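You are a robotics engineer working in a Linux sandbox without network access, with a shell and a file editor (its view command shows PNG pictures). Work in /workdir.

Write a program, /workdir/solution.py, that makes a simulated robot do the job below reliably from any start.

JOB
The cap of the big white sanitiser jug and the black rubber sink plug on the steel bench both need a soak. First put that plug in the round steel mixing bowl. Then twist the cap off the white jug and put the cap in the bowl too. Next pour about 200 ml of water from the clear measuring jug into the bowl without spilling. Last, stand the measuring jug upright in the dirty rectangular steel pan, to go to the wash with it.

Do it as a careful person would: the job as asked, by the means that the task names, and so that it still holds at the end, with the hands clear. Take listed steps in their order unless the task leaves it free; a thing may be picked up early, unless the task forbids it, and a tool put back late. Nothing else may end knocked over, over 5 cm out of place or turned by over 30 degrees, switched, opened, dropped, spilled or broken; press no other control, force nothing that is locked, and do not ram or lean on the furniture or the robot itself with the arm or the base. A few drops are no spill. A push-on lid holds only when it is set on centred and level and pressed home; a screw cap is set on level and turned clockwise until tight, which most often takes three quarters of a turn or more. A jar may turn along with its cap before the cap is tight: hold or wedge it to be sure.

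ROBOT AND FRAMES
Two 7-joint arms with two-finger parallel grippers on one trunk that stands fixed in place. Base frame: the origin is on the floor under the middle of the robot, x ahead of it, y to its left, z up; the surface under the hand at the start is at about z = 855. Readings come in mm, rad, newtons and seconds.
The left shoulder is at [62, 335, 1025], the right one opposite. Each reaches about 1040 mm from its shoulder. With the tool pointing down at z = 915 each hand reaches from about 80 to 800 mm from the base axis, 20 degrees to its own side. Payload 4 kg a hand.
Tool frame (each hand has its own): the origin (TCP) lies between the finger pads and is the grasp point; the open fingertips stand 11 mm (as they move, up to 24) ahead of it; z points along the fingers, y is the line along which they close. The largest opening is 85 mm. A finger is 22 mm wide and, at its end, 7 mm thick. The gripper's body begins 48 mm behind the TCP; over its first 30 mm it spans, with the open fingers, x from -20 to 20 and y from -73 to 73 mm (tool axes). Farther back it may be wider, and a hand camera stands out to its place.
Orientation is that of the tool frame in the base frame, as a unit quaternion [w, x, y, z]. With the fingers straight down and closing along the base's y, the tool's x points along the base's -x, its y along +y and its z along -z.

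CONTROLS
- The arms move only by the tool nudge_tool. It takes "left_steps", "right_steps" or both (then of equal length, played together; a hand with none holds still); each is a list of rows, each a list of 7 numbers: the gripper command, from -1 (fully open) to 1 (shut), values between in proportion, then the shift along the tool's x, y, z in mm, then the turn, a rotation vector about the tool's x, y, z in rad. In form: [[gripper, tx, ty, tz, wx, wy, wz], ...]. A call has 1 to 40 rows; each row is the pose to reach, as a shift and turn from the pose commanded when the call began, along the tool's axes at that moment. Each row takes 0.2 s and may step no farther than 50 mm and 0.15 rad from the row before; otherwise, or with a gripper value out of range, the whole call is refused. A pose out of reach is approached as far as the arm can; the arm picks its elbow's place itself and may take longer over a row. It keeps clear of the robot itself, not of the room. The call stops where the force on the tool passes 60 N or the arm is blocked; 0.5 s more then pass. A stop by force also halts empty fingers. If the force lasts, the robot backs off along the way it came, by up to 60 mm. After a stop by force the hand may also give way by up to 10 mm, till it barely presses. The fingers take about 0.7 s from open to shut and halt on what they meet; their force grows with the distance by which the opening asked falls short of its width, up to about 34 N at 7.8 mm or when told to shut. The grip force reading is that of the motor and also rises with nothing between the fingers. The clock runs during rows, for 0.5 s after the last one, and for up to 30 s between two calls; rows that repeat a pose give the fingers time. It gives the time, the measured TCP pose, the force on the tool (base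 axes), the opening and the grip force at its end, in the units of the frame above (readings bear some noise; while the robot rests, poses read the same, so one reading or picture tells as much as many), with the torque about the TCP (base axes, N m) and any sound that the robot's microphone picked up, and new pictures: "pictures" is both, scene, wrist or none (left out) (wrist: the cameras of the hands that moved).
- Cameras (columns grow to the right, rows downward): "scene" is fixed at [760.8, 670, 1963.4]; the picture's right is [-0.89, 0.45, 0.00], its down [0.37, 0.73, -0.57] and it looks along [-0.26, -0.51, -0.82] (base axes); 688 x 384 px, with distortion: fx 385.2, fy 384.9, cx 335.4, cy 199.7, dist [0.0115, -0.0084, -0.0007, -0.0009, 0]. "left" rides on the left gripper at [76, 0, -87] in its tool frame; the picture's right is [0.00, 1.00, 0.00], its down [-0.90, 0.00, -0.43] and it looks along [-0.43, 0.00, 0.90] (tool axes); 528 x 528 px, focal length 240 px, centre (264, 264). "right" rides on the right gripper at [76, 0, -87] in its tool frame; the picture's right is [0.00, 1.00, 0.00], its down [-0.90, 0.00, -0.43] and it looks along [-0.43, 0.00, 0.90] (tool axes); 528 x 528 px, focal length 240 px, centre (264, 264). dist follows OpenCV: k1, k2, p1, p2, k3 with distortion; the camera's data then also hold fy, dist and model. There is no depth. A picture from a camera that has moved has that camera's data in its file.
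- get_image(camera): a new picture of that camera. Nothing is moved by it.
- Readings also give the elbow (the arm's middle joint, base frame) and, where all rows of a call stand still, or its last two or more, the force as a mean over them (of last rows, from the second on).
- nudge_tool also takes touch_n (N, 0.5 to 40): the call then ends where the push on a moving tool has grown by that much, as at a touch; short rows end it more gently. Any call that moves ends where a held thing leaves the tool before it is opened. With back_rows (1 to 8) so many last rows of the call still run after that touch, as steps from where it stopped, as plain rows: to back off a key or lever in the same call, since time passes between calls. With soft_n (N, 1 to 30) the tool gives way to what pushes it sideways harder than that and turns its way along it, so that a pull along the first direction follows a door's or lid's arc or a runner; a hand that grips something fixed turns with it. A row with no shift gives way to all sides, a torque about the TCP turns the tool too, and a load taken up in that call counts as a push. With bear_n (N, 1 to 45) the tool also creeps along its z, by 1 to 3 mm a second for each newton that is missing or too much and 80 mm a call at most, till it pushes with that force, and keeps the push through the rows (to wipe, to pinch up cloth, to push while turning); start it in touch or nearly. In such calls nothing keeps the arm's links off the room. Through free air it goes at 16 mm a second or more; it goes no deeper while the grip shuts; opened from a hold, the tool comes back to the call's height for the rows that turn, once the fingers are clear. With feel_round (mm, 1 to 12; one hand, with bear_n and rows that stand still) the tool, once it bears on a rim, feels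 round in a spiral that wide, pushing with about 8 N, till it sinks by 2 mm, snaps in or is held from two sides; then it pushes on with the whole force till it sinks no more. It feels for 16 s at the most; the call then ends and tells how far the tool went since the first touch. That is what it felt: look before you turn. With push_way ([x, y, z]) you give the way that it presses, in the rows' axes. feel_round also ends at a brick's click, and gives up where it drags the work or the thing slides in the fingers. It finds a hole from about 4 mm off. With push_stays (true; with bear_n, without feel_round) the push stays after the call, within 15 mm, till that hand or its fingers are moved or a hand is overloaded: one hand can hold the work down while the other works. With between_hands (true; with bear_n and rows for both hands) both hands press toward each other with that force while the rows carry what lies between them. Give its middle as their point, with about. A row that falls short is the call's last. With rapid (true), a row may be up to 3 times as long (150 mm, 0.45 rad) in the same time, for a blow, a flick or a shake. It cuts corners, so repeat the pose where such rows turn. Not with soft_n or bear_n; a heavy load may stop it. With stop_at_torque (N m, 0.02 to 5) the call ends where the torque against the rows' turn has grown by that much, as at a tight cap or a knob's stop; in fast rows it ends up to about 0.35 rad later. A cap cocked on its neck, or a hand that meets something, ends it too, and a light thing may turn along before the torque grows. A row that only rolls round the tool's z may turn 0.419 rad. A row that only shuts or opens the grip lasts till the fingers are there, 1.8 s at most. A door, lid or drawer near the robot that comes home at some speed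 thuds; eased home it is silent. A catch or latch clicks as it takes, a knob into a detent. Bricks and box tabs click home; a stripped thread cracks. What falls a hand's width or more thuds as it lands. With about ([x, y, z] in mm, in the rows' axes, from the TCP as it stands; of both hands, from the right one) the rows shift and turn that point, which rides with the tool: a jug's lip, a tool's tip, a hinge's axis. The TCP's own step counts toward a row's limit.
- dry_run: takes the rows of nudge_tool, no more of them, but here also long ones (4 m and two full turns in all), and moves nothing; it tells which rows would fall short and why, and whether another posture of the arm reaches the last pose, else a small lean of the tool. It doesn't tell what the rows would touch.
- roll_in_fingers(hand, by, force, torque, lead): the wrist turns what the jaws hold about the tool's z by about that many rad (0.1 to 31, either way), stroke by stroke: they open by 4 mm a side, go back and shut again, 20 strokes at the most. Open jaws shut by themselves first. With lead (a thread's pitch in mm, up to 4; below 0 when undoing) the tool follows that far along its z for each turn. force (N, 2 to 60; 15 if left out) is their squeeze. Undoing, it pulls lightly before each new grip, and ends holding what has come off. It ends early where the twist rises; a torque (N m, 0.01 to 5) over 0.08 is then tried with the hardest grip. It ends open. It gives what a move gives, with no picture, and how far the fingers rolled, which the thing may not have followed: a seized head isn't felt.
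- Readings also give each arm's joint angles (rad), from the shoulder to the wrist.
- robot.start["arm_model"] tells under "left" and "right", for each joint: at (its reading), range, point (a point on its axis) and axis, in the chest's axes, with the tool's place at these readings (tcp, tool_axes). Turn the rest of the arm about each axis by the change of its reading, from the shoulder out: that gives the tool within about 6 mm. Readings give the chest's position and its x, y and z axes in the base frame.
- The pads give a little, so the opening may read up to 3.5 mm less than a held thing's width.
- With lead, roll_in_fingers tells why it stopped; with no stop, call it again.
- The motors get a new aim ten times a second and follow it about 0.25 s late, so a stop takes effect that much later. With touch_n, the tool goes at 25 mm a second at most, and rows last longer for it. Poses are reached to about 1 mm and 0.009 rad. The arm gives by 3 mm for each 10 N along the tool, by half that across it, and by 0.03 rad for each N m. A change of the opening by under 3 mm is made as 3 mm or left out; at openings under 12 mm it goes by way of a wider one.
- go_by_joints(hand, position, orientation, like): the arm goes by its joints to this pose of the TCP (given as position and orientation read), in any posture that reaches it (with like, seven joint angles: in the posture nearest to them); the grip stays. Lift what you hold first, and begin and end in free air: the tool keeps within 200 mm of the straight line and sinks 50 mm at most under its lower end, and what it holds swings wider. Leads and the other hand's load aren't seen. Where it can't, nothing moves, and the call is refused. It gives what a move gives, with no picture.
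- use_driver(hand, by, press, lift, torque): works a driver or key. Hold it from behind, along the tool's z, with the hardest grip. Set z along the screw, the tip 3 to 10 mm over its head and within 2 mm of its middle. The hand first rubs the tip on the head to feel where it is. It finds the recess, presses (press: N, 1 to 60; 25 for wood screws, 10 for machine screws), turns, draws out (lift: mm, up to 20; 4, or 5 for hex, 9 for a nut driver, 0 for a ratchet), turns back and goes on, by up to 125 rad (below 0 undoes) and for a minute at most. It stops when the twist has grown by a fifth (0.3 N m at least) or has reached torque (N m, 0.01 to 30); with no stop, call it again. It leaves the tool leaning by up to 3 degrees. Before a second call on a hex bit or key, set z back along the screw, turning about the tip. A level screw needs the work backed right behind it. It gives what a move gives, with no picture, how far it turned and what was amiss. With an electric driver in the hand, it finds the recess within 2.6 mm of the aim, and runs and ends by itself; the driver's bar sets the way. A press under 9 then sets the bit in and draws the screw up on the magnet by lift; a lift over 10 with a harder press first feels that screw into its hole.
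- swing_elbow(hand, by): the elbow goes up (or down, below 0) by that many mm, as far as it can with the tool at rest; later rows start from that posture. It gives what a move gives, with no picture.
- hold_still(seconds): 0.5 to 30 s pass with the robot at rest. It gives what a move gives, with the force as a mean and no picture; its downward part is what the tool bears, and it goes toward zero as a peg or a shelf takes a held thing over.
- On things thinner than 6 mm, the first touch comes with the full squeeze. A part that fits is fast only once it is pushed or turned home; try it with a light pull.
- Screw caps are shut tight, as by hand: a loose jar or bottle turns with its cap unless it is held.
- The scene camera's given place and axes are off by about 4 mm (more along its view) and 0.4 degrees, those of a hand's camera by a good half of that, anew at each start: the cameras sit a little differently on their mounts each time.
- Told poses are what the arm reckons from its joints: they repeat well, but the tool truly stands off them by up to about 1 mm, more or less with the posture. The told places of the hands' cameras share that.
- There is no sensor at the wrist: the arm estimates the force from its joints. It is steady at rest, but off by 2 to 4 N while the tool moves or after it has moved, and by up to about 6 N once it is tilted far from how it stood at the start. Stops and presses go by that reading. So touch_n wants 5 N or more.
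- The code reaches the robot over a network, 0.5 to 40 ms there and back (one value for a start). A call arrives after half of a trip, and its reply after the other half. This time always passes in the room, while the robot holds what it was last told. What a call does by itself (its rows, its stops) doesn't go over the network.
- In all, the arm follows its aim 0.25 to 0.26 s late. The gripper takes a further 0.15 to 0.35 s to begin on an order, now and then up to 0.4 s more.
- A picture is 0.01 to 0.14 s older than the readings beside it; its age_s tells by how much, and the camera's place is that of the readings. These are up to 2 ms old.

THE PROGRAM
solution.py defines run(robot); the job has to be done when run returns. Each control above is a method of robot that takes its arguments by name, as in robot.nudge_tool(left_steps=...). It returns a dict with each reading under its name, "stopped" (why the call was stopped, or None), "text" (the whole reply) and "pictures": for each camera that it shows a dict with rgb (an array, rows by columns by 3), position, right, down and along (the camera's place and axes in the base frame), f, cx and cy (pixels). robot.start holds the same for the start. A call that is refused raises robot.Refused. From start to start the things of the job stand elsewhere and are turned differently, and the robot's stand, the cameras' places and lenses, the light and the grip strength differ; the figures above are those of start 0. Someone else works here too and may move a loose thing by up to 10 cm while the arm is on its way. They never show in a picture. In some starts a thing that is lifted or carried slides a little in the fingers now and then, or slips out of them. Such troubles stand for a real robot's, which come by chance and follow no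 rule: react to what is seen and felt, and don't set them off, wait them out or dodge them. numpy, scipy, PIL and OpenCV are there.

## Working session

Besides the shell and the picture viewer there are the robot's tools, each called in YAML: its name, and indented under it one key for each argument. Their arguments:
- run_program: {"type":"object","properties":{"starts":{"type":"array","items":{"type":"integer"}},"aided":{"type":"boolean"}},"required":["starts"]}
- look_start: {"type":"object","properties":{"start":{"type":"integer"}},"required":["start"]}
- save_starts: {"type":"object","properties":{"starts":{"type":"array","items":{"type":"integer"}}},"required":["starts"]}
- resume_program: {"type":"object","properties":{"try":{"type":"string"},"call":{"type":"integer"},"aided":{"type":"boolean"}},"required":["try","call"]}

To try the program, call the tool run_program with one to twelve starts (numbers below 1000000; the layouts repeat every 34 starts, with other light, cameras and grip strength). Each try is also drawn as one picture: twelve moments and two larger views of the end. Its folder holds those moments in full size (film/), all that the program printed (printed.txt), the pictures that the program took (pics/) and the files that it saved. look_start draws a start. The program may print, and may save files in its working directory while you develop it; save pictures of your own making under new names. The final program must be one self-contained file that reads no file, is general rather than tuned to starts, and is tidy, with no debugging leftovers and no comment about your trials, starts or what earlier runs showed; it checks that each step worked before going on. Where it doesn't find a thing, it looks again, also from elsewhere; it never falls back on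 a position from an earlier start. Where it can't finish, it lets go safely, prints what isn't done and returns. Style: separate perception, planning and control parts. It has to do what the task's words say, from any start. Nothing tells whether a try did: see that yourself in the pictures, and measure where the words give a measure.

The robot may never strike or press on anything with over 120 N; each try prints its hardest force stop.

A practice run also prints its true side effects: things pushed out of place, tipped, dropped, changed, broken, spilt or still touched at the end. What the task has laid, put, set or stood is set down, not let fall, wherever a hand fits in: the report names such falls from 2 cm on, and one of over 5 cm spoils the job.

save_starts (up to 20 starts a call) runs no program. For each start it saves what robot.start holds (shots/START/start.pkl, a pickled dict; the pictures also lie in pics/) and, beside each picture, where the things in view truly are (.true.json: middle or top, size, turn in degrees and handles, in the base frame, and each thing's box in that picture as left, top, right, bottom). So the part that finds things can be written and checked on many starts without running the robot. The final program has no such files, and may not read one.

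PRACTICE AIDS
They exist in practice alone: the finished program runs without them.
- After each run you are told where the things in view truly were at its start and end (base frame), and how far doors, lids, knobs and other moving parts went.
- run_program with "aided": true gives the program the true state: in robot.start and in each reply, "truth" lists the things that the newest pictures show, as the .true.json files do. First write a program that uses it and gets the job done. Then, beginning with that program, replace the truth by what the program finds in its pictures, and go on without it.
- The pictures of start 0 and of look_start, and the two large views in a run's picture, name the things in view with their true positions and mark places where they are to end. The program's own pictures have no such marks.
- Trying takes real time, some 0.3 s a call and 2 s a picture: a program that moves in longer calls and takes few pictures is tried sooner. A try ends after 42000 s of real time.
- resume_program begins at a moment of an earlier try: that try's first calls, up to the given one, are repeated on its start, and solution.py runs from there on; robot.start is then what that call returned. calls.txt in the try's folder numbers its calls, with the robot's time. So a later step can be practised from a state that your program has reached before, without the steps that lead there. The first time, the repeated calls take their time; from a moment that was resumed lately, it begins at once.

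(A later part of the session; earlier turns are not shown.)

run_program:
  starts: [5,21,22,23,24,25,27,28,29,30,31,32]
  aided: true

```text
start 5: the program ran to its end; ended at 272 s after 165 calls; force stops 0; side effects: none; picture: runs/019_start5/film.png
truly, at the start (base frame, mm): sink plug middle [377.0, 620.0, 871.0], turned -94.0 degrees; steel mixing bowl middle [448.0, 149.0, 917.0], turned -90.0 degrees; white sanitiser jug middle [477.0, 434.0, 1001.0], turned -125.0 degrees; lid middle [475.0, 435.0, 1143.0], turned -125.0 degrees; measuring jug middle [381.0, -108.0, 927.0], turned -172.0 degrees; gastro pan top [608.0, -433.0, 859.0], turned -40.0 degrees; steam pan middle [608.0, -433.0, 905.0], turned -40.0 degrees
truly, at the end (base frame, mm): sink plug middle [445.0, 147.0, 875.0], turned -162.0 degrees; steel mixing bowl middle [448.0, 149.0, 917.0], turned -90.0 degrees; white sanitiser jug middle [477.0, 434.0, 1001.0], turned -125.0 degrees; lid middle [375.0, 616.0, 863.0], turned 67.0 degrees; measuring jug middle [381.0, -108.0, 927.0], turned -172.0 degrees; gastro pan top [608.0, -433.0, 859.0], turned -40.0 degrees
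truly, parts that move: utensil drawer slides from 0 (shut) to 400 (open) mm: 0 at the start, 0 to 0 on the way, 0 at the end; towel drawer slides from 0 (shut) to 400 (open) mm: 0 at the start, 0 to 0 on the way, 0 at the end
FAIL ['cap', 0] the cap could not be found

start 21: the program ran to its end; ended at 349 s after 222 calls; force stops 0; side effects: none; picture: runs/019_start21/film.png
truly, at the start (base frame, mm): sink plug middle [409.0, 718.0, 871.0], turned 135.0 degrees; steel mixing bowl middle [432.0, 95.0, 917.0], turned 167.0 degrees; white sanitiser jug middle [510.0, 437.0, 1001.0], turned -129.0 degrees; lid middle [508.0, 438.0, 1143.0], turned -129.0 degrees; measuring jug middle [427.0, -184.0, 927.0], turned 151.0 degrees; gastro pan top [681.0, -410.0, 859.0], turned -90.0 degrees; steam pan middle [681.0, -410.0, 905.0], turned -90.0 degrees
truly, at the end (base frame, mm): sink plug middle [431.0, 97.0, 875.0], turned 67.0 degrees; steel mixing bowl middle [432.0, 95.0, 917.0], turned 167.0 degrees; white sanitiser jug middle [510.0, 437.0, 1001.0], turned -129.0 degrees; lid middle [457.0, 647.0, 863.0], turned 65.0 degrees; measuring jug middle [427.0, -184.0, 927.0], turned 151.0 degrees; gastro pan top [681.0, -410.0, 859.0], turned -90.0 degrees
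truly, parts that move: utensil drawer slides from 0 (shut) to 400 (open) mm: 0 at the start, 0 to 0 on the way, 0 at the end; towel drawer slides from 0 (shut) to 400 (open) mm: 0 at the start, 0 to 0 on the way, 0 at the end
FAIL ['cap', 0] the cap could not be picked up

start 22: the program ran to its end; ended at 354 s after 218 calls; force stops 0; side effects: none; picture: runs/019_start22/film.png
truly, at the start (base frame, mm): sink plug middle [618.0, 495.0, 871.0], turned 90.0 degrees; steel mixing bowl middle [479.0, 29.0, 917.0], turned -95.0 degrees; white sanitiser jug middle [407.0, 325.0, 1001.0], turned 10.0 degrees; lid middle [407.0, 323.0, 1143.0], turned 10.0 degrees; measuring jug middle [402.0, -291.0, 927.0], turned 85.0 degrees; gastro pan top [710.0, -499.0, 859.0], turned -90.0 degrees
truly, at the end (base frame, mm): sink plug middle [480.0, 33.0, 875.0], turned -6.0 degrees; steel mixing bowl middle [479.0, 29.0, 917.0], turned -95.0 degrees; white sanitiser jug middle [407.0, 325.0, 1001.0], turned 10.0 degrees; lid middle [611.0, 500.0, 863.0], turned -120.0 degrees; measuring jug middle [402.0, -291.0, 927.0], turned 85.0 degrees; gastro pan top [710.0, -499.0, 859.0], turned -90.0 degrees
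truly, parts that move: dish soap pump slides from 0 (shut) to 20 (open) mm: -0 at the start, -0 to -0 on the way, -0 at the end; utensil drawer slides from 0 (shut) to 400 (open) mm: 0 at the start, 0 to 0 on the way, 0 at the end; towel drawer slides from 0 (shut) to 400 (open) mm: 0 at the start, 0 to 0 on the way, 0 at the end
FAIL ['cap', 0] the cap could not be picked up

start 23: the program ran to its end; ended at 117 s after 74 calls; force stops 0; side effects: none; picture: runs/019_start23/film.png
truly, at the start (base frame, mm): sink plug middle [471.0, 673.0, 871.0], turned 33.0 degrees; steel mixing bowl middle [500.0, 86.0, 917.0], turned 93.0 degrees; white sanitiser jug middle [495.0, 353.0, 1001.0], turned -145.0 degrees; lid middle [494.0, 355.0, 1143.0], turned -145.0 degrees; measuring jug middle [592.0, -167.0, 927.0], turned -94.0 degrees; gastro pan top [642.0, -471.0, 859.0], turned -169.0 degrees
truly, at the end (base frame, mm): sink plug middle [471.0, 673.0, 871.0], turned 33.0 degrees; steel mixing bowl middle [500.0, 86.0, 917.0], turned 93.0 degrees; white sanitiser jug middle [495.0, 353.0, 1001.0], turned -145.0 degrees; lid middle [494.0, 355.0, 1143.0], turned -145.0 degrees; measuring jug middle [592.0, -167.0, 927.0], turned -94.0 degrees; gastro pan top [642.0, -471.0, 859.0], turned -169.0 degrees; sponge middle [620.0, 630.0, 871.0]; baked-on ramekin middle [610.0, 955.0, 878.0], turned -90.0 degrees; scrubbing brush middle [750.0, 958.0, 897.0], turned -90.0 degrees; stock pot middle [860.0, 490.0, 951.0], turned 0.0 degrees; stock pot lid middle [860.0, 490.0, 1069.0], turned 0.0 degrees; carrot end middle [735.0, 325.0, 863.0], turned -10.0 degrees
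FAIL [] the sink plug could not be picked up

start 24: the program ran to its end; ended at 339 s after 222 calls; force stops 0; side effects: none; picture: runs/019_start24/film.png
truly, at the start (base frame, mm): sink plug middle [574.0, 448.0, 871.0], turned -105.0 degrees; steel mixing bowl middle [523.0, -32.0, 917.0], turned 89.0 degrees; white sanitiser jug middle [520.0, 260.0, 1001.0], turned -66.0 degrees; lid middle [518.0, 259.0, 1143.0], turned -66.0 degrees; measuring jug middle [420.0, -430.0, 927.0], turned 102.0 degrees; gastro pan top [664.0, -516.0, 859.0], turned 89.0 degrees
truly, at the end (base frame, mm): sink plug middle [521.0, -31.0, 875.0], turned -146.0 degrees; steel mixing bowl middle [523.0, -32.0, 917.0], turned 89.0 degrees; white sanitiser jug middle [520.0, 260.0, 1001.0], turned -66.0 degrees; lid middle [528.0, 439.0, 863.0], turned 163.0 degrees; measuring jug middle [420.0, -430.0, 927.0], turned 102.0 degrees; gastro pan top [664.0, -516.0, 859.0], turned 89.0 degrees
truly, parts that move: utensil drawer slides from 0 (shut) to 400 (open) mm: 0 at the start, 0 to 0 on the way, 0 at the end; towel drawer slides from 0 (shut) to 400 (open) mm: 0 at the start, 0 to 0 on the way, 0 at the end; dish soap pump slides from 0 (shut) to 20 (open) mm: -0 at the start, -0 to -0 on the way, -0 at the end
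FAIL ['cap', 0] the cap could not be picked up

start 25: the program ran to its end; ended at 310 s after 196 calls; force stops 0; side effects: none; picture: runs/019_start25/film.png
truly, at the start (base frame, mm): sink plug middle [396.0, 584.0, 871.0], turned 112.0 degrees; steel mixing bowl middle [415.0, -15.0, 917.0], turned -179.0 degrees; white sanitiser jug middle [402.0, 303.0, 1001.0], turned 30.0 degrees; lid middle [403.0, 301.0, 1143.0], turned 30.0 degrees; measuring jug middle [448.0, -282.0, 927.0], turned -137.0 degrees; gastro pan top [481.0, -541.0, 859.0], turned 176.0 degrees
truly, at the end (base frame, mm): sink plug middle [412.0, -12.0, 875.0], turned 31.0 degrees; steel mixing bowl middle [415.0, -15.0, 917.0], turned -179.0 degrees; white sanitiser jug middle [402.0, 303.0, 1001.0], turned 30.0 degrees; lid middle [405.0, 583.0, 863.0], turned -123.0 degrees; measuring jug middle [448.0, -282.0, 927.0], turned -137.0 degrees; gastro pan top [481.0, -541.0, 859.0], turned 176.0 degrees
truly, parts that move: utensil drawer slides from 0 (shut) to 400 (open) mm: 0 at the start, 0 to 0 on the way, 0 at the end; cutlery drawer slides from 0 (shut) to 400 (open) mm: 0 at the start, 0 to 0 on the way, 0 at the end
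FAIL ['cap', 0] the cap could not be found

start 27: the program ran to its end; ended at 302 s after 199 calls; force stops 0; side effects: none; picture: runs/019_start27/film.png
truly, at the start (base frame, mm): sink plug middle [444.0, 467.0, 871.0], turned 161.0 degrees; steel mixing bowl middle [487.0, -30.0, 917.0], turned 86.0 degrees; white sanitiser jug middle [485.0, 229.0, 1001.0], turned 149.0 degrees; lid middle [486.0, 231.0, 1143.0], turned 149.0 degrees; measuring jug middle [412.0, -296.0, 927.0], turned 81.0 degrees; gastro pan top [650.0, -510.0, 859.0], turned -90.0 degrees
truly, at the end (base frame, mm): sink plug middle [485.0, -27.0, 875.0], turned 95.0 degrees; steel mixing bowl middle [487.0, -30.0, 917.0], turned 86.0 degrees; white sanitiser jug middle [485.0, 229.0, 1001.0], turned 149.0 degrees; lid middle [448.0, 464.0, 863.0], turned -8.0 degrees; measuring jug middle [412.0, -296.0, 927.0], turned 81.0 degrees; gastro pan top [650.0, -510.0, 859.0], turned -90.0 degrees; sponge middle [670.0, 580.0, 871.0]; carrot end middle [785.0, 275.0, 863.0], turned -10.0 degrees; carrot end middle [825.0, 260.0, 863.0], turned -90.0 degrees
truly, parts that move: utensil drawer slides from 0 (shut) to 400 (open) mm: 0 at the start, 0 to 0 on the way, 0 at the end; towel drawer slides from 0 (shut) to 400 (open) mm: 0 at the start, 0 to 0 on the way, 0 at the end
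FAIL ['cap', 0] the cap could not be picked up

start 28: the program ran to its end; ended at 332 s after 210 calls; force stops 0; side effects: none; picture: runs/019_start28/film.png
truly, at the start (base frame, mm): sink plug middle [543.0, 461.0, 871.0], turned -155.0 degrees; steel mixing bowl middle [530.0, 98.0, 917.0], turned -90.0 degrees; white sanitiser jug middle [349.0, 411.0, 1001.0], turned 147.0 degrees; lid middle [350.0, 413.0, 1143.0], turned 147.0 degrees; measuring jug middle [456.0, -152.0, 927.0], turned -124.0 degrees; gastro pan top [530.0, -484.0, 859.0], turned -49.0 degrees
truly, at the end (base frame, mm): sink plug middle [531.0, 101.0, 875.0], turned 169.0 degrees; steel mixing bowl middle [530.0, 98.0, 917.0], turned -90.0 degrees; white sanitiser jug middle [349.0, 411.0, 1001.0], turned 147.0 degrees; lid middle [541.0, 472.0, 863.0], turned -49.0 degrees; measuring jug middle [456.0, -152.0, 927.0], turned -124.0 degrees; gastro pan top [530.0, -484.0, 859.0], turned -49.0 degrees
truly, parts that move: dish soap pump slides from 0 (shut) to 20 (open) mm: -0 at the start, -0 to -0 on the way, -0 at the end; utensil drawer slides from 0 (shut) to 400 (open) mm: 0 at the start, 0 to 0 on the way, 0 at the end; sanitiser pump slides from 0 (shut) to 20 (open) mm: -0 at the start, -0 to -0 on the way, -0 at the end
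FAIL ['cap', 0] the cap could not be picked up

start 29: the program ran to its end; ended at 303 s after 187 calls; force stops 0; side effects: none; picture: runs/019_start29/film.png
truly, at the start (base frame, mm): sink plug middle [454.0, 666.0, 871.0], turned -30.0 degrees; steel mixing bowl middle [412.0, 151.0, 917.0], turned -77.0 degrees; white sanitiser jug middle [457.0, 460.0, 1001.0], turned 35.0 degrees; lid middle [458.0, 458.0, 1143.0], turned 35.0 degrees; measuring jug middle [467.0, -203.0, 927.0], turned -73.0 degrees; gastro pan top [710.0, -339.0, 859.0], turned -90.0 degrees; steam pan middle [710.0, -339.0, 905.0], turned -90.0 degrees
truly, at the end (base frame, mm): sink plug middle [412.0, 153.0, 875.0], turned -98.0 degrees; steel mixing bowl middle [412.0, 151.0, 917.0], turned -77.0 degrees; white sanitiser jug middle [457.0, 460.0, 1001.0], turned 35.0 degrees; lid middle [451.0, 665.0, 863.0], turned -134.0 degrees; measuring jug middle [467.0, -203.0, 927.0], turned -73.0 degrees; gastro pan top [710.0, -339.0, 859.0], turned -90.0 degrees
truly, parts that move: utensil drawer slides from 0 (shut) to 400 (open) mm: 0 at the start, 0 to 0 on the way, 0 at the end; towel drawer slides from 0 (shut) to 400 (open) mm: 0 at the start, 0 to 0 on the way, 0 at the end
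FAIL ['cap', 0] the cap could not be picked up

start 30: the program ran to its end; ended at 272 s after 165 calls; force stops 0; side effects: none; picture: runs/019_start30/film.png
truly, at the start (base frame, mm): sink plug middle [431.0, 539.0, 871.0], turned -149.0 degrees; steel mixing bowl middle [472.0, 37.0, 917.0], turned -170.0 degrees; white sanitiser jug middle [432.0, 317.0, 1001.0], turned -49.0 degrees; lid middle [430.0, 316.0, 1143.0], turned -49.0 degrees; measuring jug middle [391.0, -279.0, 927.0], turned -9.0 degrees; gastro pan top [658.0, -408.0, 859.0], turned 88.0 degrees; steam pan middle [658.0, -408.0, 905.0], turned 88.0 degrees
truly, at the end (base frame, mm): sink plug middle [472.0, 39.0, 875.0], turned 159.0 degrees; steel mixing bowl middle [472.0, 37.0, 917.0], turned -170.0 degrees; white sanitiser jug middle [432.0, 318.0, 1001.0], turned -49.0 degrees; lid middle [436.0, 534.0, 863.0], turned 149.0 degrees; measuring jug middle [391.0, -279.0, 927.0], turned -9.0 degrees; gastro pan top [658.0, -408.0, 859.0], turned 88.0 degrees
truly, parts that move: utensil drawer slides from 0 (shut) to 400 (open) mm: 0 at the start, 0 to 0 on the way, 0 at the end; towel drawer slides from 0 (shut) to 400 (open) mm: 0 at the start, 0 to 0 on the way, 0 at the end
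FAIL ['cap', 0] the cap could not be found

start 31: the program ran to its end; ended at 272 s after 165 calls; force stops 0; side effects: none; picture: runs/019_start31/film.png
truly, at the start (base frame, mm): sink plug middle [404.0, 571.0, 871.0], turned -93.0 degrees; steel mixing bowl middle [512.0, 137.0, 917.0], turned -109.0 degrees; white sanitiser jug middle [497.0, 408.0, 1001.0], turned -10.0 degrees; lid middle [497.0, 406.0, 1143.0], turned -10.0 degrees; measuring jug middle [374.0, -177.0, 927.0], turned 99.0 degrees; gastro pan top [648.0, -426.0, 859.0], turned -3.0 degrees; steam pan middle [648.0, -426.0, 905.0], turned -3.0 degrees
truly, at the end (base frame, mm): sink plug middle [511.0, 137.0, 875.0], turned 164.0 degrees; steel mixing bowl middle [512.0, 137.0, 917.0], turned -109.0 degrees; white sanitiser jug middle [497.0, 408.0, 1001.0], turned -10.0 degrees; lid middle [419.0, 561.0, 863.0], turned -128.0 degrees; measuring jug middle [374.0, -177.0, 927.0], turned 99.0 degrees; gastro pan top [648.0, -426.0, 859.0], turned -3.0 degrees
truly, parts that move: utensil drawer slides from 0 (shut) to 400 (open) mm: 0 at the start, 0 to 0 on the way, 0 at the end; dish soap pump slides from 0 (shut) to 20 (open) mm: -0 at the start, -0 to -0 on the way, -0 at the end; towel drawer slides from 0 (shut) to 400 (open) mm: 0 at the start, 0 to 0 on the way, 0 at the end
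FAIL ['cap', 0] the cap could not be found

start 32: the program ran to its end; ended at 341 s after 209 calls; force stops 0; side effects: none; picture: runs/019_start32/film.png
truly, at the start (base frame, mm): sink plug middle [478.0, 618.0, 871.0], turned 92.0 degrees; steel mixing bowl middle [500.0, 17.0, 917.0], turned -98.0 degrees; white sanitiser jug middle [498.0, 302.0, 1001.0], turned 93.0 degrees; lid middle [500.0, 302.0, 1143.0], turned 93.0 degrees; measuring jug middle [424.0, -303.0, 927.0], turned 18.0 degrees; gastro pan top [691.0, -460.0, 859.0], turned -90.0 degrees
truly, at the end (base frame, mm): sink plug middle [499.0, 19.0, 875.0], turned 19.0 degrees; steel mixing bowl middle [500.0, 17.0, 917.0], turned -98.0 degrees; white sanitiser jug middle [497.0, 301.0, 1001.0], turned 95.0 degrees; lid middle [476.0, 624.0, 863.0], turned -59.0 degrees; measuring jug middle [424.0, -303.0, 927.0], turned 18.0 degrees; gastro pan top [691.0, -460.0, 859.0], turned -90.0 degrees
truly, parts that move: utensil drawer slides from 0 (shut) to 400 (open) mm: 0 at the start, 0 to 0 on the way, 0 at the end; towel drawer slides from 0 (shut) to 400 (open) mm: 0 at the start, 0 to 0 on the way, 0 at the end
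FAIL ['cap', 0] the cap could not be picked up
```

```bash
cd /workdir; wc -l src/*; ls runs | tail -30
```

```text
  126 src/a_head.py
  110 src/b1_view.py
  233 src/b2_find.py
  108 src/b3_jug.py
    9 src/build.sh
   67 src/c2_pour.py
  126 src/c_plan.py
  115 src/d_control.py
  516 src/e_job.py
   91 src/stage1.py
   10 src/z_cal.py
   33 src/z_cyc.py
   15 src/z_dump.py
   37 src/z_log.py
    8 src/z_slip.py
 1604 total
015_start5
015_start9
016_start1
016_start13
016_start15
016_start19
016_start20
016_start26
016_start4
016_start6
017_start1
017_start13
017_start15
017_start19
017_start20
017_start4
017_start5
018_start5
019_start21
019_start22
019_start23
019_start24
019_start25
019_start27
019_start28
019_start29
019_start30
019_start31
019_start32
019_start5
```

```bash
cd /workdir; cat src/a_head.py src/b1_view.py src/b2_find.py
```

```text
"""Put the sink plug and the sanitiser jug's cap in the mixing bowl, pour 200 ml of water
on them and stand the measuring jug in the dirty pan.

The left hand does the plug and the cap, the right hand the measuring jug.
Units are mm, rad, N and ml, in the robot's base frame, unless a name says otherwise.
"""
import copy
from dataclasses import dataclass

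import cv2
import numpy as np
from scipy.spatial.transform import Rotation

# ======================================================================================
# The robot and the things of the job
# ======================================================================================

UP = np.array([0.0, 0.0, 1.0])
SHOULDER = {"left": np.array([62.0, 335.0, 1025.0]), "right": np.array([62.0, -335.0, 1025.0])}
UPPER_ARM, FOREARM, WRIST_TO_TCP = 420.8, 314.3, 309.5
FULL_OPENING = 85.0
CAMERA_IN_TOOL = np.array([76.0, 0.0, -87.0])
CAMERA_PITCH = np.arctan2(0.43, 0.90)

BENCH = 855.0
PLUG_RADIUS, KNOB_WIDTH = 53.0, 24.0
BOWL_RADIUS, BOWL_HEIGHT, BOWL_FLOOR = 129.0, 125.0, 4.0
SANITISER_RADIUS, SANITISER_HEIGHT, SANITISER_WEIGHT = 75.0, 296.0, 13.0
CAP_RADIUS, CAP_HEIGHT = 22.0, 16.0
JUG_HEIGHT, JUG_RIM_RADIUS, JUG_FOOT_RADIUS, JUG_HANDLE = 145.0, 60.0, 49.8, 100.0
PAN_HEIGHT, PAN_FLOOR = 100.0, 4.0

# The measuring jug's own axes: x points to its handle and z up its middle, from its foot.
# It is pinched from above, one finger inside its wall and one outside its handle.
JUG_LIP = np.array([-71.0, 0.0, JUG_HEIGHT])
JUG_GRIP, JUG_GRIP_WIDTH = np.array([77.0, 0.0, 116.0]), 49.0

POUR_ML = 200.0


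class Failure(Exception):
    """A step cannot be finished."""


class Slipped(Failure):
    """A carried thing has left the fingers."""


@dataclass
class Thing:
    """Where a thing stands: the foot of its axis, and the heading of its handle or long side."""
    foot: np.ndarray
    yaw: float = 0.0
    score: float = 0.0

    def at(self, height):
        return self.foot + height * UP


@dataclass
class Pose:
    """A pose of the TCP; the columns of `axes` are the tool's x, y and z."""
    point: np.ndarray
    axes: np.ndarray

    def shifted(self, by):
        return Pose(self.point + by, self.axes)

    def at_height(self, z):
        return self.shifted((z - self.point[2]) * UP)

    def wrist(self):
        return self.point - WRIST_TO_TCP * self.axes[:, 2]


@dataclass
class HeldJug:
    """The measuring jug's place in the tool frame: its foot, and its own axes as columns."""
    foot: np.ndarray
    axes: np.ndarray

    def pose_for(self, own_point, place, axes):
        """The tool pose that turns the jug to `axes` and has one of its points at `place`."""
        tool = axes @ self.axes.T
        return Pose(place - axes @ own_point - tool @ self.foot, tool)

    def upright(self, foot, yaw):
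        return self.pose_for(np.zeros(3), foot, turned(yaw * UP))

    def in_base(self, points, tool):
        return tool.point + (self.foot + points @ self.axes.T) @ tool.axes.T

    def tilt(self, tool):
        """How far the jug is tipped toward its spout."""
        axes = tool.axes @ self.axes
        return np.arctan2(axes[2, 0], axes[2, 2])


def heading(angle):
    return np.array([np.cos(angle), np.sin(angle), 0.0])


def azimuth(vector):
    return np.arctan2(vector[1], vector[0])


def flat_distance(a, b):
    return np.hypot(a[0] - b[0], a[1] - b[1])


def wrap(angle):
    return (angle + np.pi) % (2 * np.pi) - np.pi


def unit(vector):
    return vector / np.linalg.norm(vector, axis=-1, keepdims=True)


def turned(rotation_vector):
    return Rotation.from_rotvec(rotation_vector).as_matrix()


def turn_of(matrix):
    return Rotation.from_matrix(matrix).as_rotvec()


# ======================================================================================
# Perception: pictures and outlines
# ======================================================================================

COARSE, FINE = 2.2, 1.2


class View:
    """A hand camera's picture, with its geometry, its edges and the part that the gripper hides."""

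    def __init__(self, picture, tool, opening):
        self.rgb = np.asarray(picture["rgb"], np.float32)
        self.eye = np.asarray(picture["position"], float)
        self.axes = np.array([picture["right"], picture["down"], picture["along"]], float)
        self.focal = np.array([picture["f"], picture.get("fy", picture["f"])])
        self.centre = np.array([picture["cx"], picture["cy"]]) - 0.5
        self.tool = tool
        self.open = np.pad(np.ones(np.subtract(self.rgb.shape[:2], 2), bool), 1)
        self.hide_gripper(opening)
        self.smooth = cv2.GaussianBlur(self.rgb, (0, 0), 0.8)
        gradient = np.dstack([cv2.Sobel(self.smooth, cv2.CV_32F, 1, 0), cv2.Sobel(self.smooth, cv2.CV_32F, 0, 1)]) / 8
        across, down = gradient[..., :3], gradient[..., 3:]
        energy = (gradient ** 2).sum(axis=2)
        doubled = np.dstack([(across ** 2 - down ** 2).sum(axis=2), 2 * (across * down).sum(axis=2)])
        doubled /= (energy + 2 * np.median(energy[self.open]) + 2)[..., None]
        self.grain = {blur: cv2.GaussianBlur(doubled, (0, 0), blur) for blur in (COARSE, FINE)}
        self.usual_light = np.median(self.smooth[self.open])
        red, green, blue = np.moveaxis(self.smooth, 2, 0)
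        self.tint = (((green + blue) / 2 - red) / (self.smooth.mean(axis=2) + 10))[..., None]

    def project(self, points):
        local = (points - self.eye) @ self.axes.T
        return self.centre + self.focal * local[..., :2] / np.maximum(local[..., 2:], 1.0)

    def hide(self, points):
        """Leave out the pixels that the hull of these points covers."""
        hull = cv2.convexHull(np.clip(self.project(points), -5000, 5000).round().astype(np.int32))
        self.open = cv2.fillConvexPoly(self.open.astype(np.uint8), hull, 0).astype(bool)

    def hide_gripper(self, opening):
        half, tip = opening / 2, 26 - 12 * (opening / FULL_OPENING) ** 2
        finger = [(13, half - 2, tip), (13, half + 10, tip), (13, half - 2, tip - 42), (13, half + 12, tip - 42)]
        links = [(14, half - 2, tip - 42), (14, half + 27, tip - 42), (21, half - 2, tip - 56), (14, 75, -58),
                 (21, 10, -75), (14, 80, -75)]
        body = [(20, 0, -51), (20, 22, -51), (36, 0, -72), (36, 42, -72), (36, 0, -82), (36, 42, -82)]
        for part in (finger, links, body):
            for side in (1, -1):
                corners = np.array([(sign * x, side * y, z) for x, y, z in part for sign in (1, -1)])
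                self.hide(self.tool.point + corners @ self.tool.axes.T)

    def sample(self, image, pixels):
        """An image's values at the pixels, and whether these show the room."""
        columns, rows = np.moveaxis(np.clip(pixels, 0, np.array(self.open.shape[::-1]) - 1.001), -1, 0)
        left, top = columns.astype(int), rows.astype(int)
        u, v = (columns - left)[..., None], (rows - top)[..., None]
        values = ((1 - v) * ((1 - u) * image[top, left] + u * image[top, left + 1])
                  + v * ((1 - u) * image[top + 1, left] + u * image[top + 1, left + 1]))
        return values, self.open[top, left] & self.open[top + 1, left + 1]

    def colours(self, points):
        return self.sample(self.smooth, self.project(points))

    def edges(self, outline, blur):
        """How well an edge in the picture runs along each piece of an outline, and which pieces are seen."""
        ends = self.project(outline)
        along = ends[..., 1, :] - ends[..., 0, :]
        doubled = np.stack([along[..., 1] ** 2 - along[..., 0] ** 2, -2 * along[..., 0] * along[..., 1]], axis=-1)
        grain, seen = self.sample(self.grain[blur], ends.mean(axis=-2))
        return (grain * doubled).sum(axis=-1) / ((along ** 2).sum(axis=-1) + 1e-9), seen

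    def tint_step(self, outline):
        """How much bluer it is just inside each piece of an anticlockwise outline seen from above."""
        ends = self.project(outline)
        inward = 1.3 * unit((ends[..., 1, :] - ends[..., 0, :])[..., ::-1] * [1, -1] + 1e-9)
        inside, seen = self.sample(self.tint, ends.mean(axis=-2) + inward)
        outside, also_seen = self.sample(self.tint, ends.mean(axis=-2) - inward)
        return np.tanh((inside - outside)[..., 0] / 0.05), seen & also_seen


def pieces(points):
    """An outline: the short pieces between a curve's points."""
    return np.stack([points[:-1], points[1:]], axis=1)


def ring(radius, height, count=48, start=0.0, end=2 * np.pi):
    angles = np.linspace(start, end, count + 1)
    return np.column_stack([radius * np.cos(angles), radius * np.sin(angles), np.full(count + 1, height)])


def line(start, end, count):
    return pieces(np.linspace(start, end, count + 1))


def mean_of_seen(samples):
    """The mean of (values, seen) pairs over their last axis, drawn toward 0 where little is seen."""
    values, seen = (np.concatenate(part, axis=-1) for part in zip(*samples))
    return (values * seen).sum(axis=-1) / (0.9 * seen.sum(axis=-1) + 0.1 * seen.shape[-1])


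def match(views, outline, blur):
    return mean_of_seen([view.edges(outline, blur) for view in views])


def placed(points, places):
    """A thing's own points in the base frame, for each place (x, y, z, yaw)."""
    places = np.reshape(places, (-1, 4) + (1,) * (points.ndim - 1))
    x, y, z, yaw = (places[:, i] for i in range(4))
    cos, sin = np.cos(yaw), np.sin(yaw)
    return np.stack([x + cos * points[..., 0] - sin * points[..., 1],
                     y + sin * points[..., 0] + cos * points[..., 1], z + points[..., 2]], axis=-1)
# ======================================================================================
# Perception: finding the things
# ======================================================================================

WORK_AREA = ((310.0, 780.0), (-680.0, 790.0))


def rectangle(half_length, half_width, height, corner=25.0):
    sides = [([-half_length + corner, sign * half_width, height], [half_length - corner, sign * half_width, height])
             for sign in (1, -1)]
    sides += [([sign * half_length, -half_width + corner, height], [sign * half_length, half_width - corner, height])
              for sign in (1, -1)]
    return np.vstack([line(*side, 6) for side in sides])


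def jug_rim(count):
    """The measuring jug's rim, drawn out into the spout on the side opposite the handle."""
    points = ring(1.0, JUG_HEIGHT - 1.5, count)
    spout = np.exp(-(np.degrees(wrap(np.arctan2(points[:, 1], points[:, 0]) - np.pi)) / 19.0) ** 2)
    points[:, :2] *= (58.9 + 11.5 * spout)[:, None]
    points[:, 2] += 1.5 * spout
    return points


PLUG_EDGE = pieces(ring(PLUG_RADIUS - 0.5, 3.0, 32))
PLUG_FACE = np.stack([ring(radius, 6.0, 16)[:-1] for radius in (32.0, 39.0, 46.0)])
PLUG_SURROUND = ring(PLUG_RADIUS + 7, 0.0, 16)[:-1]
BOWL_EDGE = pieces(ring(BOWL_RADIUS - 3, BOWL_HEIGHT - 4))
SANITISER_EDGE = pieces(ring(SANITISER_RADIUS, 174.0, 32))
SANITISER_TOP = np.vstack([ring(55.0, 185.0, 8)[:-1], ring(25.0, 230.0, 4)[:-1]])
SANITISER_HANDLE = np.vstack([line([38, side, 244], [62, side, 241], 4) for side in (9, -9)])
SANITISER_HANDLE_TOP = np.linspace([38.0, 0.0, 253.0], [64.0, 0.0, 249.0], 5)
CAP_EDGE = pieces(ring(CAP_RADIUS, SANITISER_HEIGHT - 1.5, 24))
NECK_EDGE = pieces(ring(16.8, SANITISER_HEIGHT - 4, 24))
LOOSE_CAP_EDGE = pieces(ring(CAP_RADIUS, CAP_HEIGHT - 2, 24))
LOOSE_CAP_FACE = np.vstack([ring(radius, CAP_HEIGHT, 8)[:-1] for radius in (6.0, 14.0)])
LOOSE_CAP_SURROUND = ring(CAP_RADIUS + 9, CAP_HEIGHT, 12)[:-1]
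PAN_EDGE = np.vstack([rectangle(147.0, 117.0, PAN_HEIGHT), rectangle(162.0, 132.0, PAN_HEIGHT)])
PAN_MOUTH = np.array([[x, y, PAN_HEIGHT] for x in (-125, -60, 0, 60, 125) for y in (-95, 0, 95)], float)
JUG_ROUND_EDGE = np.vstack([pieces(ring(JUG_RIM_RADIUS - 1.5, JUG_HEIGHT - 1.5, 32)),
                            pieces(ring(50.5, 42.0, 16)), pieces(ring(50.0, 9.0, 16))])
WATER_AND_SURROUND = np.stack([ring(radius, 42.0, 12)[:-1] for radius in (40.0, 60.0)])
JUG_RIM_EDGE = pieces(jug_rim(72))
JUG_HANDLE_EDGE = np.vstack([line(start, end, count) for side in (9, -9) for start, end, count in (
    ([62, side, 136], [80, side, 133], 4), ([94, side, 105], [94, side, 45], 4))])


def brightness(colours):
    return colours.mean(axis=-1)


def saturation(colours):
    return np.ptp(colours, axis=-1) / (colours.max(axis=-1) + 10)


def plug_merit(views, places, blur):
    """A round edge with even, dark rubber inside it."""
    rubber = []
    for view in views:
        face, face_seen = view.colours(placed(PLUG_FACE, places))
        surround, seen = view.colours(placed(PLUG_SURROUND, places))
        light, outside = brightness(face).max(axis=1), brightness(surround)
        dark = np.clip(4 * (outside - light) / (outside + light + 1), -1, 1)
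        even = np.clip(1.3 - 3 * np.ptp(brightness(face), axis=1) / (light + 10), 0, 1)
        grey = np.clip(2 - 5 * saturation(face).max(axis=1), 0, 1)
        rubber.append((dark * even * grey, seen & face_seen.all(axis=1)))
    return 0.7 * match(views, placed(PLUG_EDGE, places), blur) + 0.3 * mean_of_seen(rubber)


def bowl_merit(views, places, blur):
    return match(views, placed(BOWL_EDGE, places), blur)


def sanitiser_merit(views, places, blur):
    """The round edges of the shoulder and of the cap or the open neck, with white between them."""
    white = []
    for view in views:
        colours, seen = view.colours(placed(SANITISER_TOP, places))
        ratio = colours.min(axis=-1) / view.usual_light
        white.append((np.clip(4 * (ratio - 1), 0, 1), seen))
    edges = [match(views, placed(np.vstack([SANITISER_EDGE, top]), places), blur) for top in (CAP_EDGE, NECK_EDGE)]
    return np.maximum(*edges) * (0.5 + 0.5 * mean_of_seen(white))


def loose_cap_merit(views, places, blur, lean=0.0):
    """The cap by itself: a small round edge, evenly white inside."""
    def lying(points):
        return placed(points @ turned([0.0, lean, 0.0]).T + CAP_RADIUS * np.sin(lean) * UP, places)

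    white = []
    for view in views:
        face, face_seen = view.colours(lying(LOOSE_CAP_FACE))
        surround, seen = view.colours(lying(LOOSE_CAP_SURROUND))
        inside, outside = face.min(axis=(1, 2))[:, None], brightness(surround)
        even = np.clip(1.5 - 4 * np.ptp(brightness(face), axis=1)[:, None] / (inside + 10), 0, 1)
        brighter = np.clip(6 * (inside - outside) / (inside + outside + 1), 0, 1)
        white.append((even * brighter, seen & face_seen.all(axis=1)[:, None]))
    return match(views, lying(LOOSE_CAP_EDGE), blur) * (0.4 + 0.6 * mean_of_seen(white))


def leaning_cap_merit(views, places, blur):
    return np.max([loose_cap_merit(views, places, blur, lean) for lean in (0.0, 0.35, 0.7)], axis=0)


def pan_merit(views, places, blur):
    """A rectangular rim round a brown inside."""
    brown = []
    for view in views:
        colours, seen = view.colours(placed(PAN_MOUTH, places))
        brown.append((np.clip(4 * (colours[..., 0] - colours[..., 2]) / (colours[..., 0] + 10), 0, 1), seen))
    return match(views, placed(PAN_EDGE, places), blur) * (0.4 + 0.6 * mean_of_seen(brown))


def round_jug_merit(views, places, blur):
    """The measuring jug whichever way it is turned: round edges, with bluish water inside."""
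    water = []
    for view in views:
        tints, seen = view.sample(view.tint, view.project(placed(WATER_AND_SURROUND, places)))
        water.append((np.tanh((tints[:, 0, :, 0] - tints[:, 1, :, 0]) / 0.03), seen.all(axis=1)))
    return match(views, placed(JUG_ROUND_EDGE, places), blur) * (0.6 + 0.4 * mean_of_seen(water))


def jug_merit(views, places, blur):
    return match(views, placed(np.vstack([JUG_RIM_EDGE, JUG_HANDLE_EDGE]), places), blur)


def grid(*axes):
    return np.stack(np.meshgrid(*axes, indexing="ij"), axis=-1).reshape(-1, len(axes))


def climb(merit, start, steps, rounds=5):
    """The nearby best of a function of rows of numbers, by steps that halve; and its value."""
    best, moves = np.array(start, float), grid(*([0.0, -step, step] if step else [0.0] for step in steps))
    for _ in range(rounds):
        for _ in range(6):
            values = merit(best + moves)
            best = best + moves[values.argmax()]
            if values.argmax() == 0:
                break
        moves = moves / 2
    return best, values.max()


def search(views, merit, places, turn):
    """The best of many places (x, y, z, yaw), refined; its yaw by steps of `turn`, its height from two views on."""
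    values = np.concatenate([merit(views, part, COARSE) for part in np.array_split(places, len(places) // 3000 + 1)])
    found = []
    for _ in range(4):
        start = places[values.argmax()]
        values[(np.hypot(*(places[:, :2] - start[:2]).T) < 15) & (np.abs(wrap(places[:, 3] - start[3])) < 0.3)] = -1
        near, _ = climb(lambda rows: merit(views, rows, COARSE), start, (3.0, 3.0, 0, turn), 2)
        found.append(climb(lambda rows: merit(views, rows, FINE) - 0.01 * np.maximum(abs(rows[:, 2] - start[2]) - 6, 0),
                           near, (1.5, 1.5, 1.5 * (len(views) > 1), turn / 3), 4))
    place, score = max(found, key=lambda pair: pair[1])
    return Thing(np.append(place[:2], places[0, 2]), place[3], score)


@dataclass
class Finder:
    """How a thing is looked for: its merit, the least that counts as seen, and the yaws that differ."""
    merit: object
    least: float
    step: float
    yaws: tuple = (0.0,)

    def best(self, views, near=None, reach=120.0, z=BENCH, keep_off=()):
        """The likeliest place, near a point or on the whole bench, off the circles (middle, radius) given."""
        if near is None:
            spans = [np.arange(low, high, self.step) for low, high in WORK_AREA]
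        else:
            step = min(self.step, max(reach / 20, self.step / 2))
            spans = [middle + step * np.arange(-(reach // step), reach // step + 1) for middle in near[:2]]
        places = grid(*spans, [z], self.yaws)
        for middle, radius in keep_off:
            places = places[np.hypot(*(places[:, :2] - middle[:2]).T) > radius]
        return search(views, self.merit, places, (self.yaws[-1] - self.yaws[0]) / len(self.yaws) / 2)

    def find(self, views, *where, **options):
        thing = self.best(views, *where, **options)
        return thing if thing.score >= self.least else None


FINDERS = {
    "bowl": Finder(bowl_merit, 0.45, 7.0),
    "sanitiser": Finder(sanitiser_merit, 0.30, 6.0),
    "pan": Finder(pan_merit, 0.38, 14.0, tuple(np.radians(np.arange(0, 180, 10)))),
    "plug": Finder(plug_merit, 0.52, 7.0),
    "jug": Finder(round_jug_merit, 0.24, 6.0),
    "cap": Finder(loose_cap_merit, 0.62, 4.0),
}
IN_BOWL = {"plug": FINDERS["plug"], "cap": Finder(leaning_cap_merit, 0.45, 4.0, tuple(np.radians(np.arange(0, 360, 45))))}
TURNED_JUG = Finder(jug_merit, 0.36, 6.0, tuple(np.radians(np.arange(0, 360, 5))))
BULK = {"bowl": np.vstack([ring(BOWL_RADIUS + 4, BOWL_HEIGHT, 24), ring(95.0, 30.0, 12)]),
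        "sanitiser": np.vstack([ring(SANITISER_RADIUS + 3, height, 16) for height in (0.0, 200.0)]
                               + [ring(CAP_RADIUS + 3, SANITISER_HEIGHT, 8)])}


def without_bulk(views, things):
    """The views with the bowl and the sanitiser jug left out, for the sake of what stands behind them."""
    views = [copy.copy(view) for view in views]
    for name in BULK.keys() & things.keys():
        for view in views:
            view.hide(things[name].foot + BULK[name])
    return views


def sanitiser_yaw(views, foot):
    """The heading of the sanitiser jug's handle, told from its shadow by its lit top; None where it doesn't show."""
    places = grid(*foot[:, None], np.radians(np.arange(0, 360, 2)))
    lit = []
    for view in views:
        colours, seen = view.colours(placed(SANITISER_HANDLE_TOP, places))
        light = brightness(colours)
        lit.append((np.minimum(light / (np.percentile(light, 75) + 1), 1), seen))
    values = match(views, placed(SANITISER_HANDLE, places), COARSE) * mean_of_seen(lit) ** 3
    return places[values.argmax(), 3] if values.max() > 0.15 else None


def cap_is_on(views, foot):
    capped, uncapped = (match(views, placed(top, np.append(foot, 0.0)), COARSE)[0] for top in (CAP_EDGE, NECK_EDGE))
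    return uncapped < max(capped, 0.3)


def without_camera_offset(views, sightings):
    """A place from its sightings at several rolls of the hand, and how far they disagree.

    The camera's offset on its mount turns with the hand, so it can be told from the place.
    """
    design = np.vstack([np.hstack([np.eye(2), view.tool.axes[:2, :2]]) for view in views])
    seen = np.concatenate([thing.foot[:2] for thing in sightings])
    solution = np.linalg.lstsq(design, seen, rcond=None)[0]
    misfit = max(np.abs(design @ solution - seen).max(), np.linalg.norm(solution[2:]) - 7)
    return np.append(solution[:2], BENCH), misfit
```

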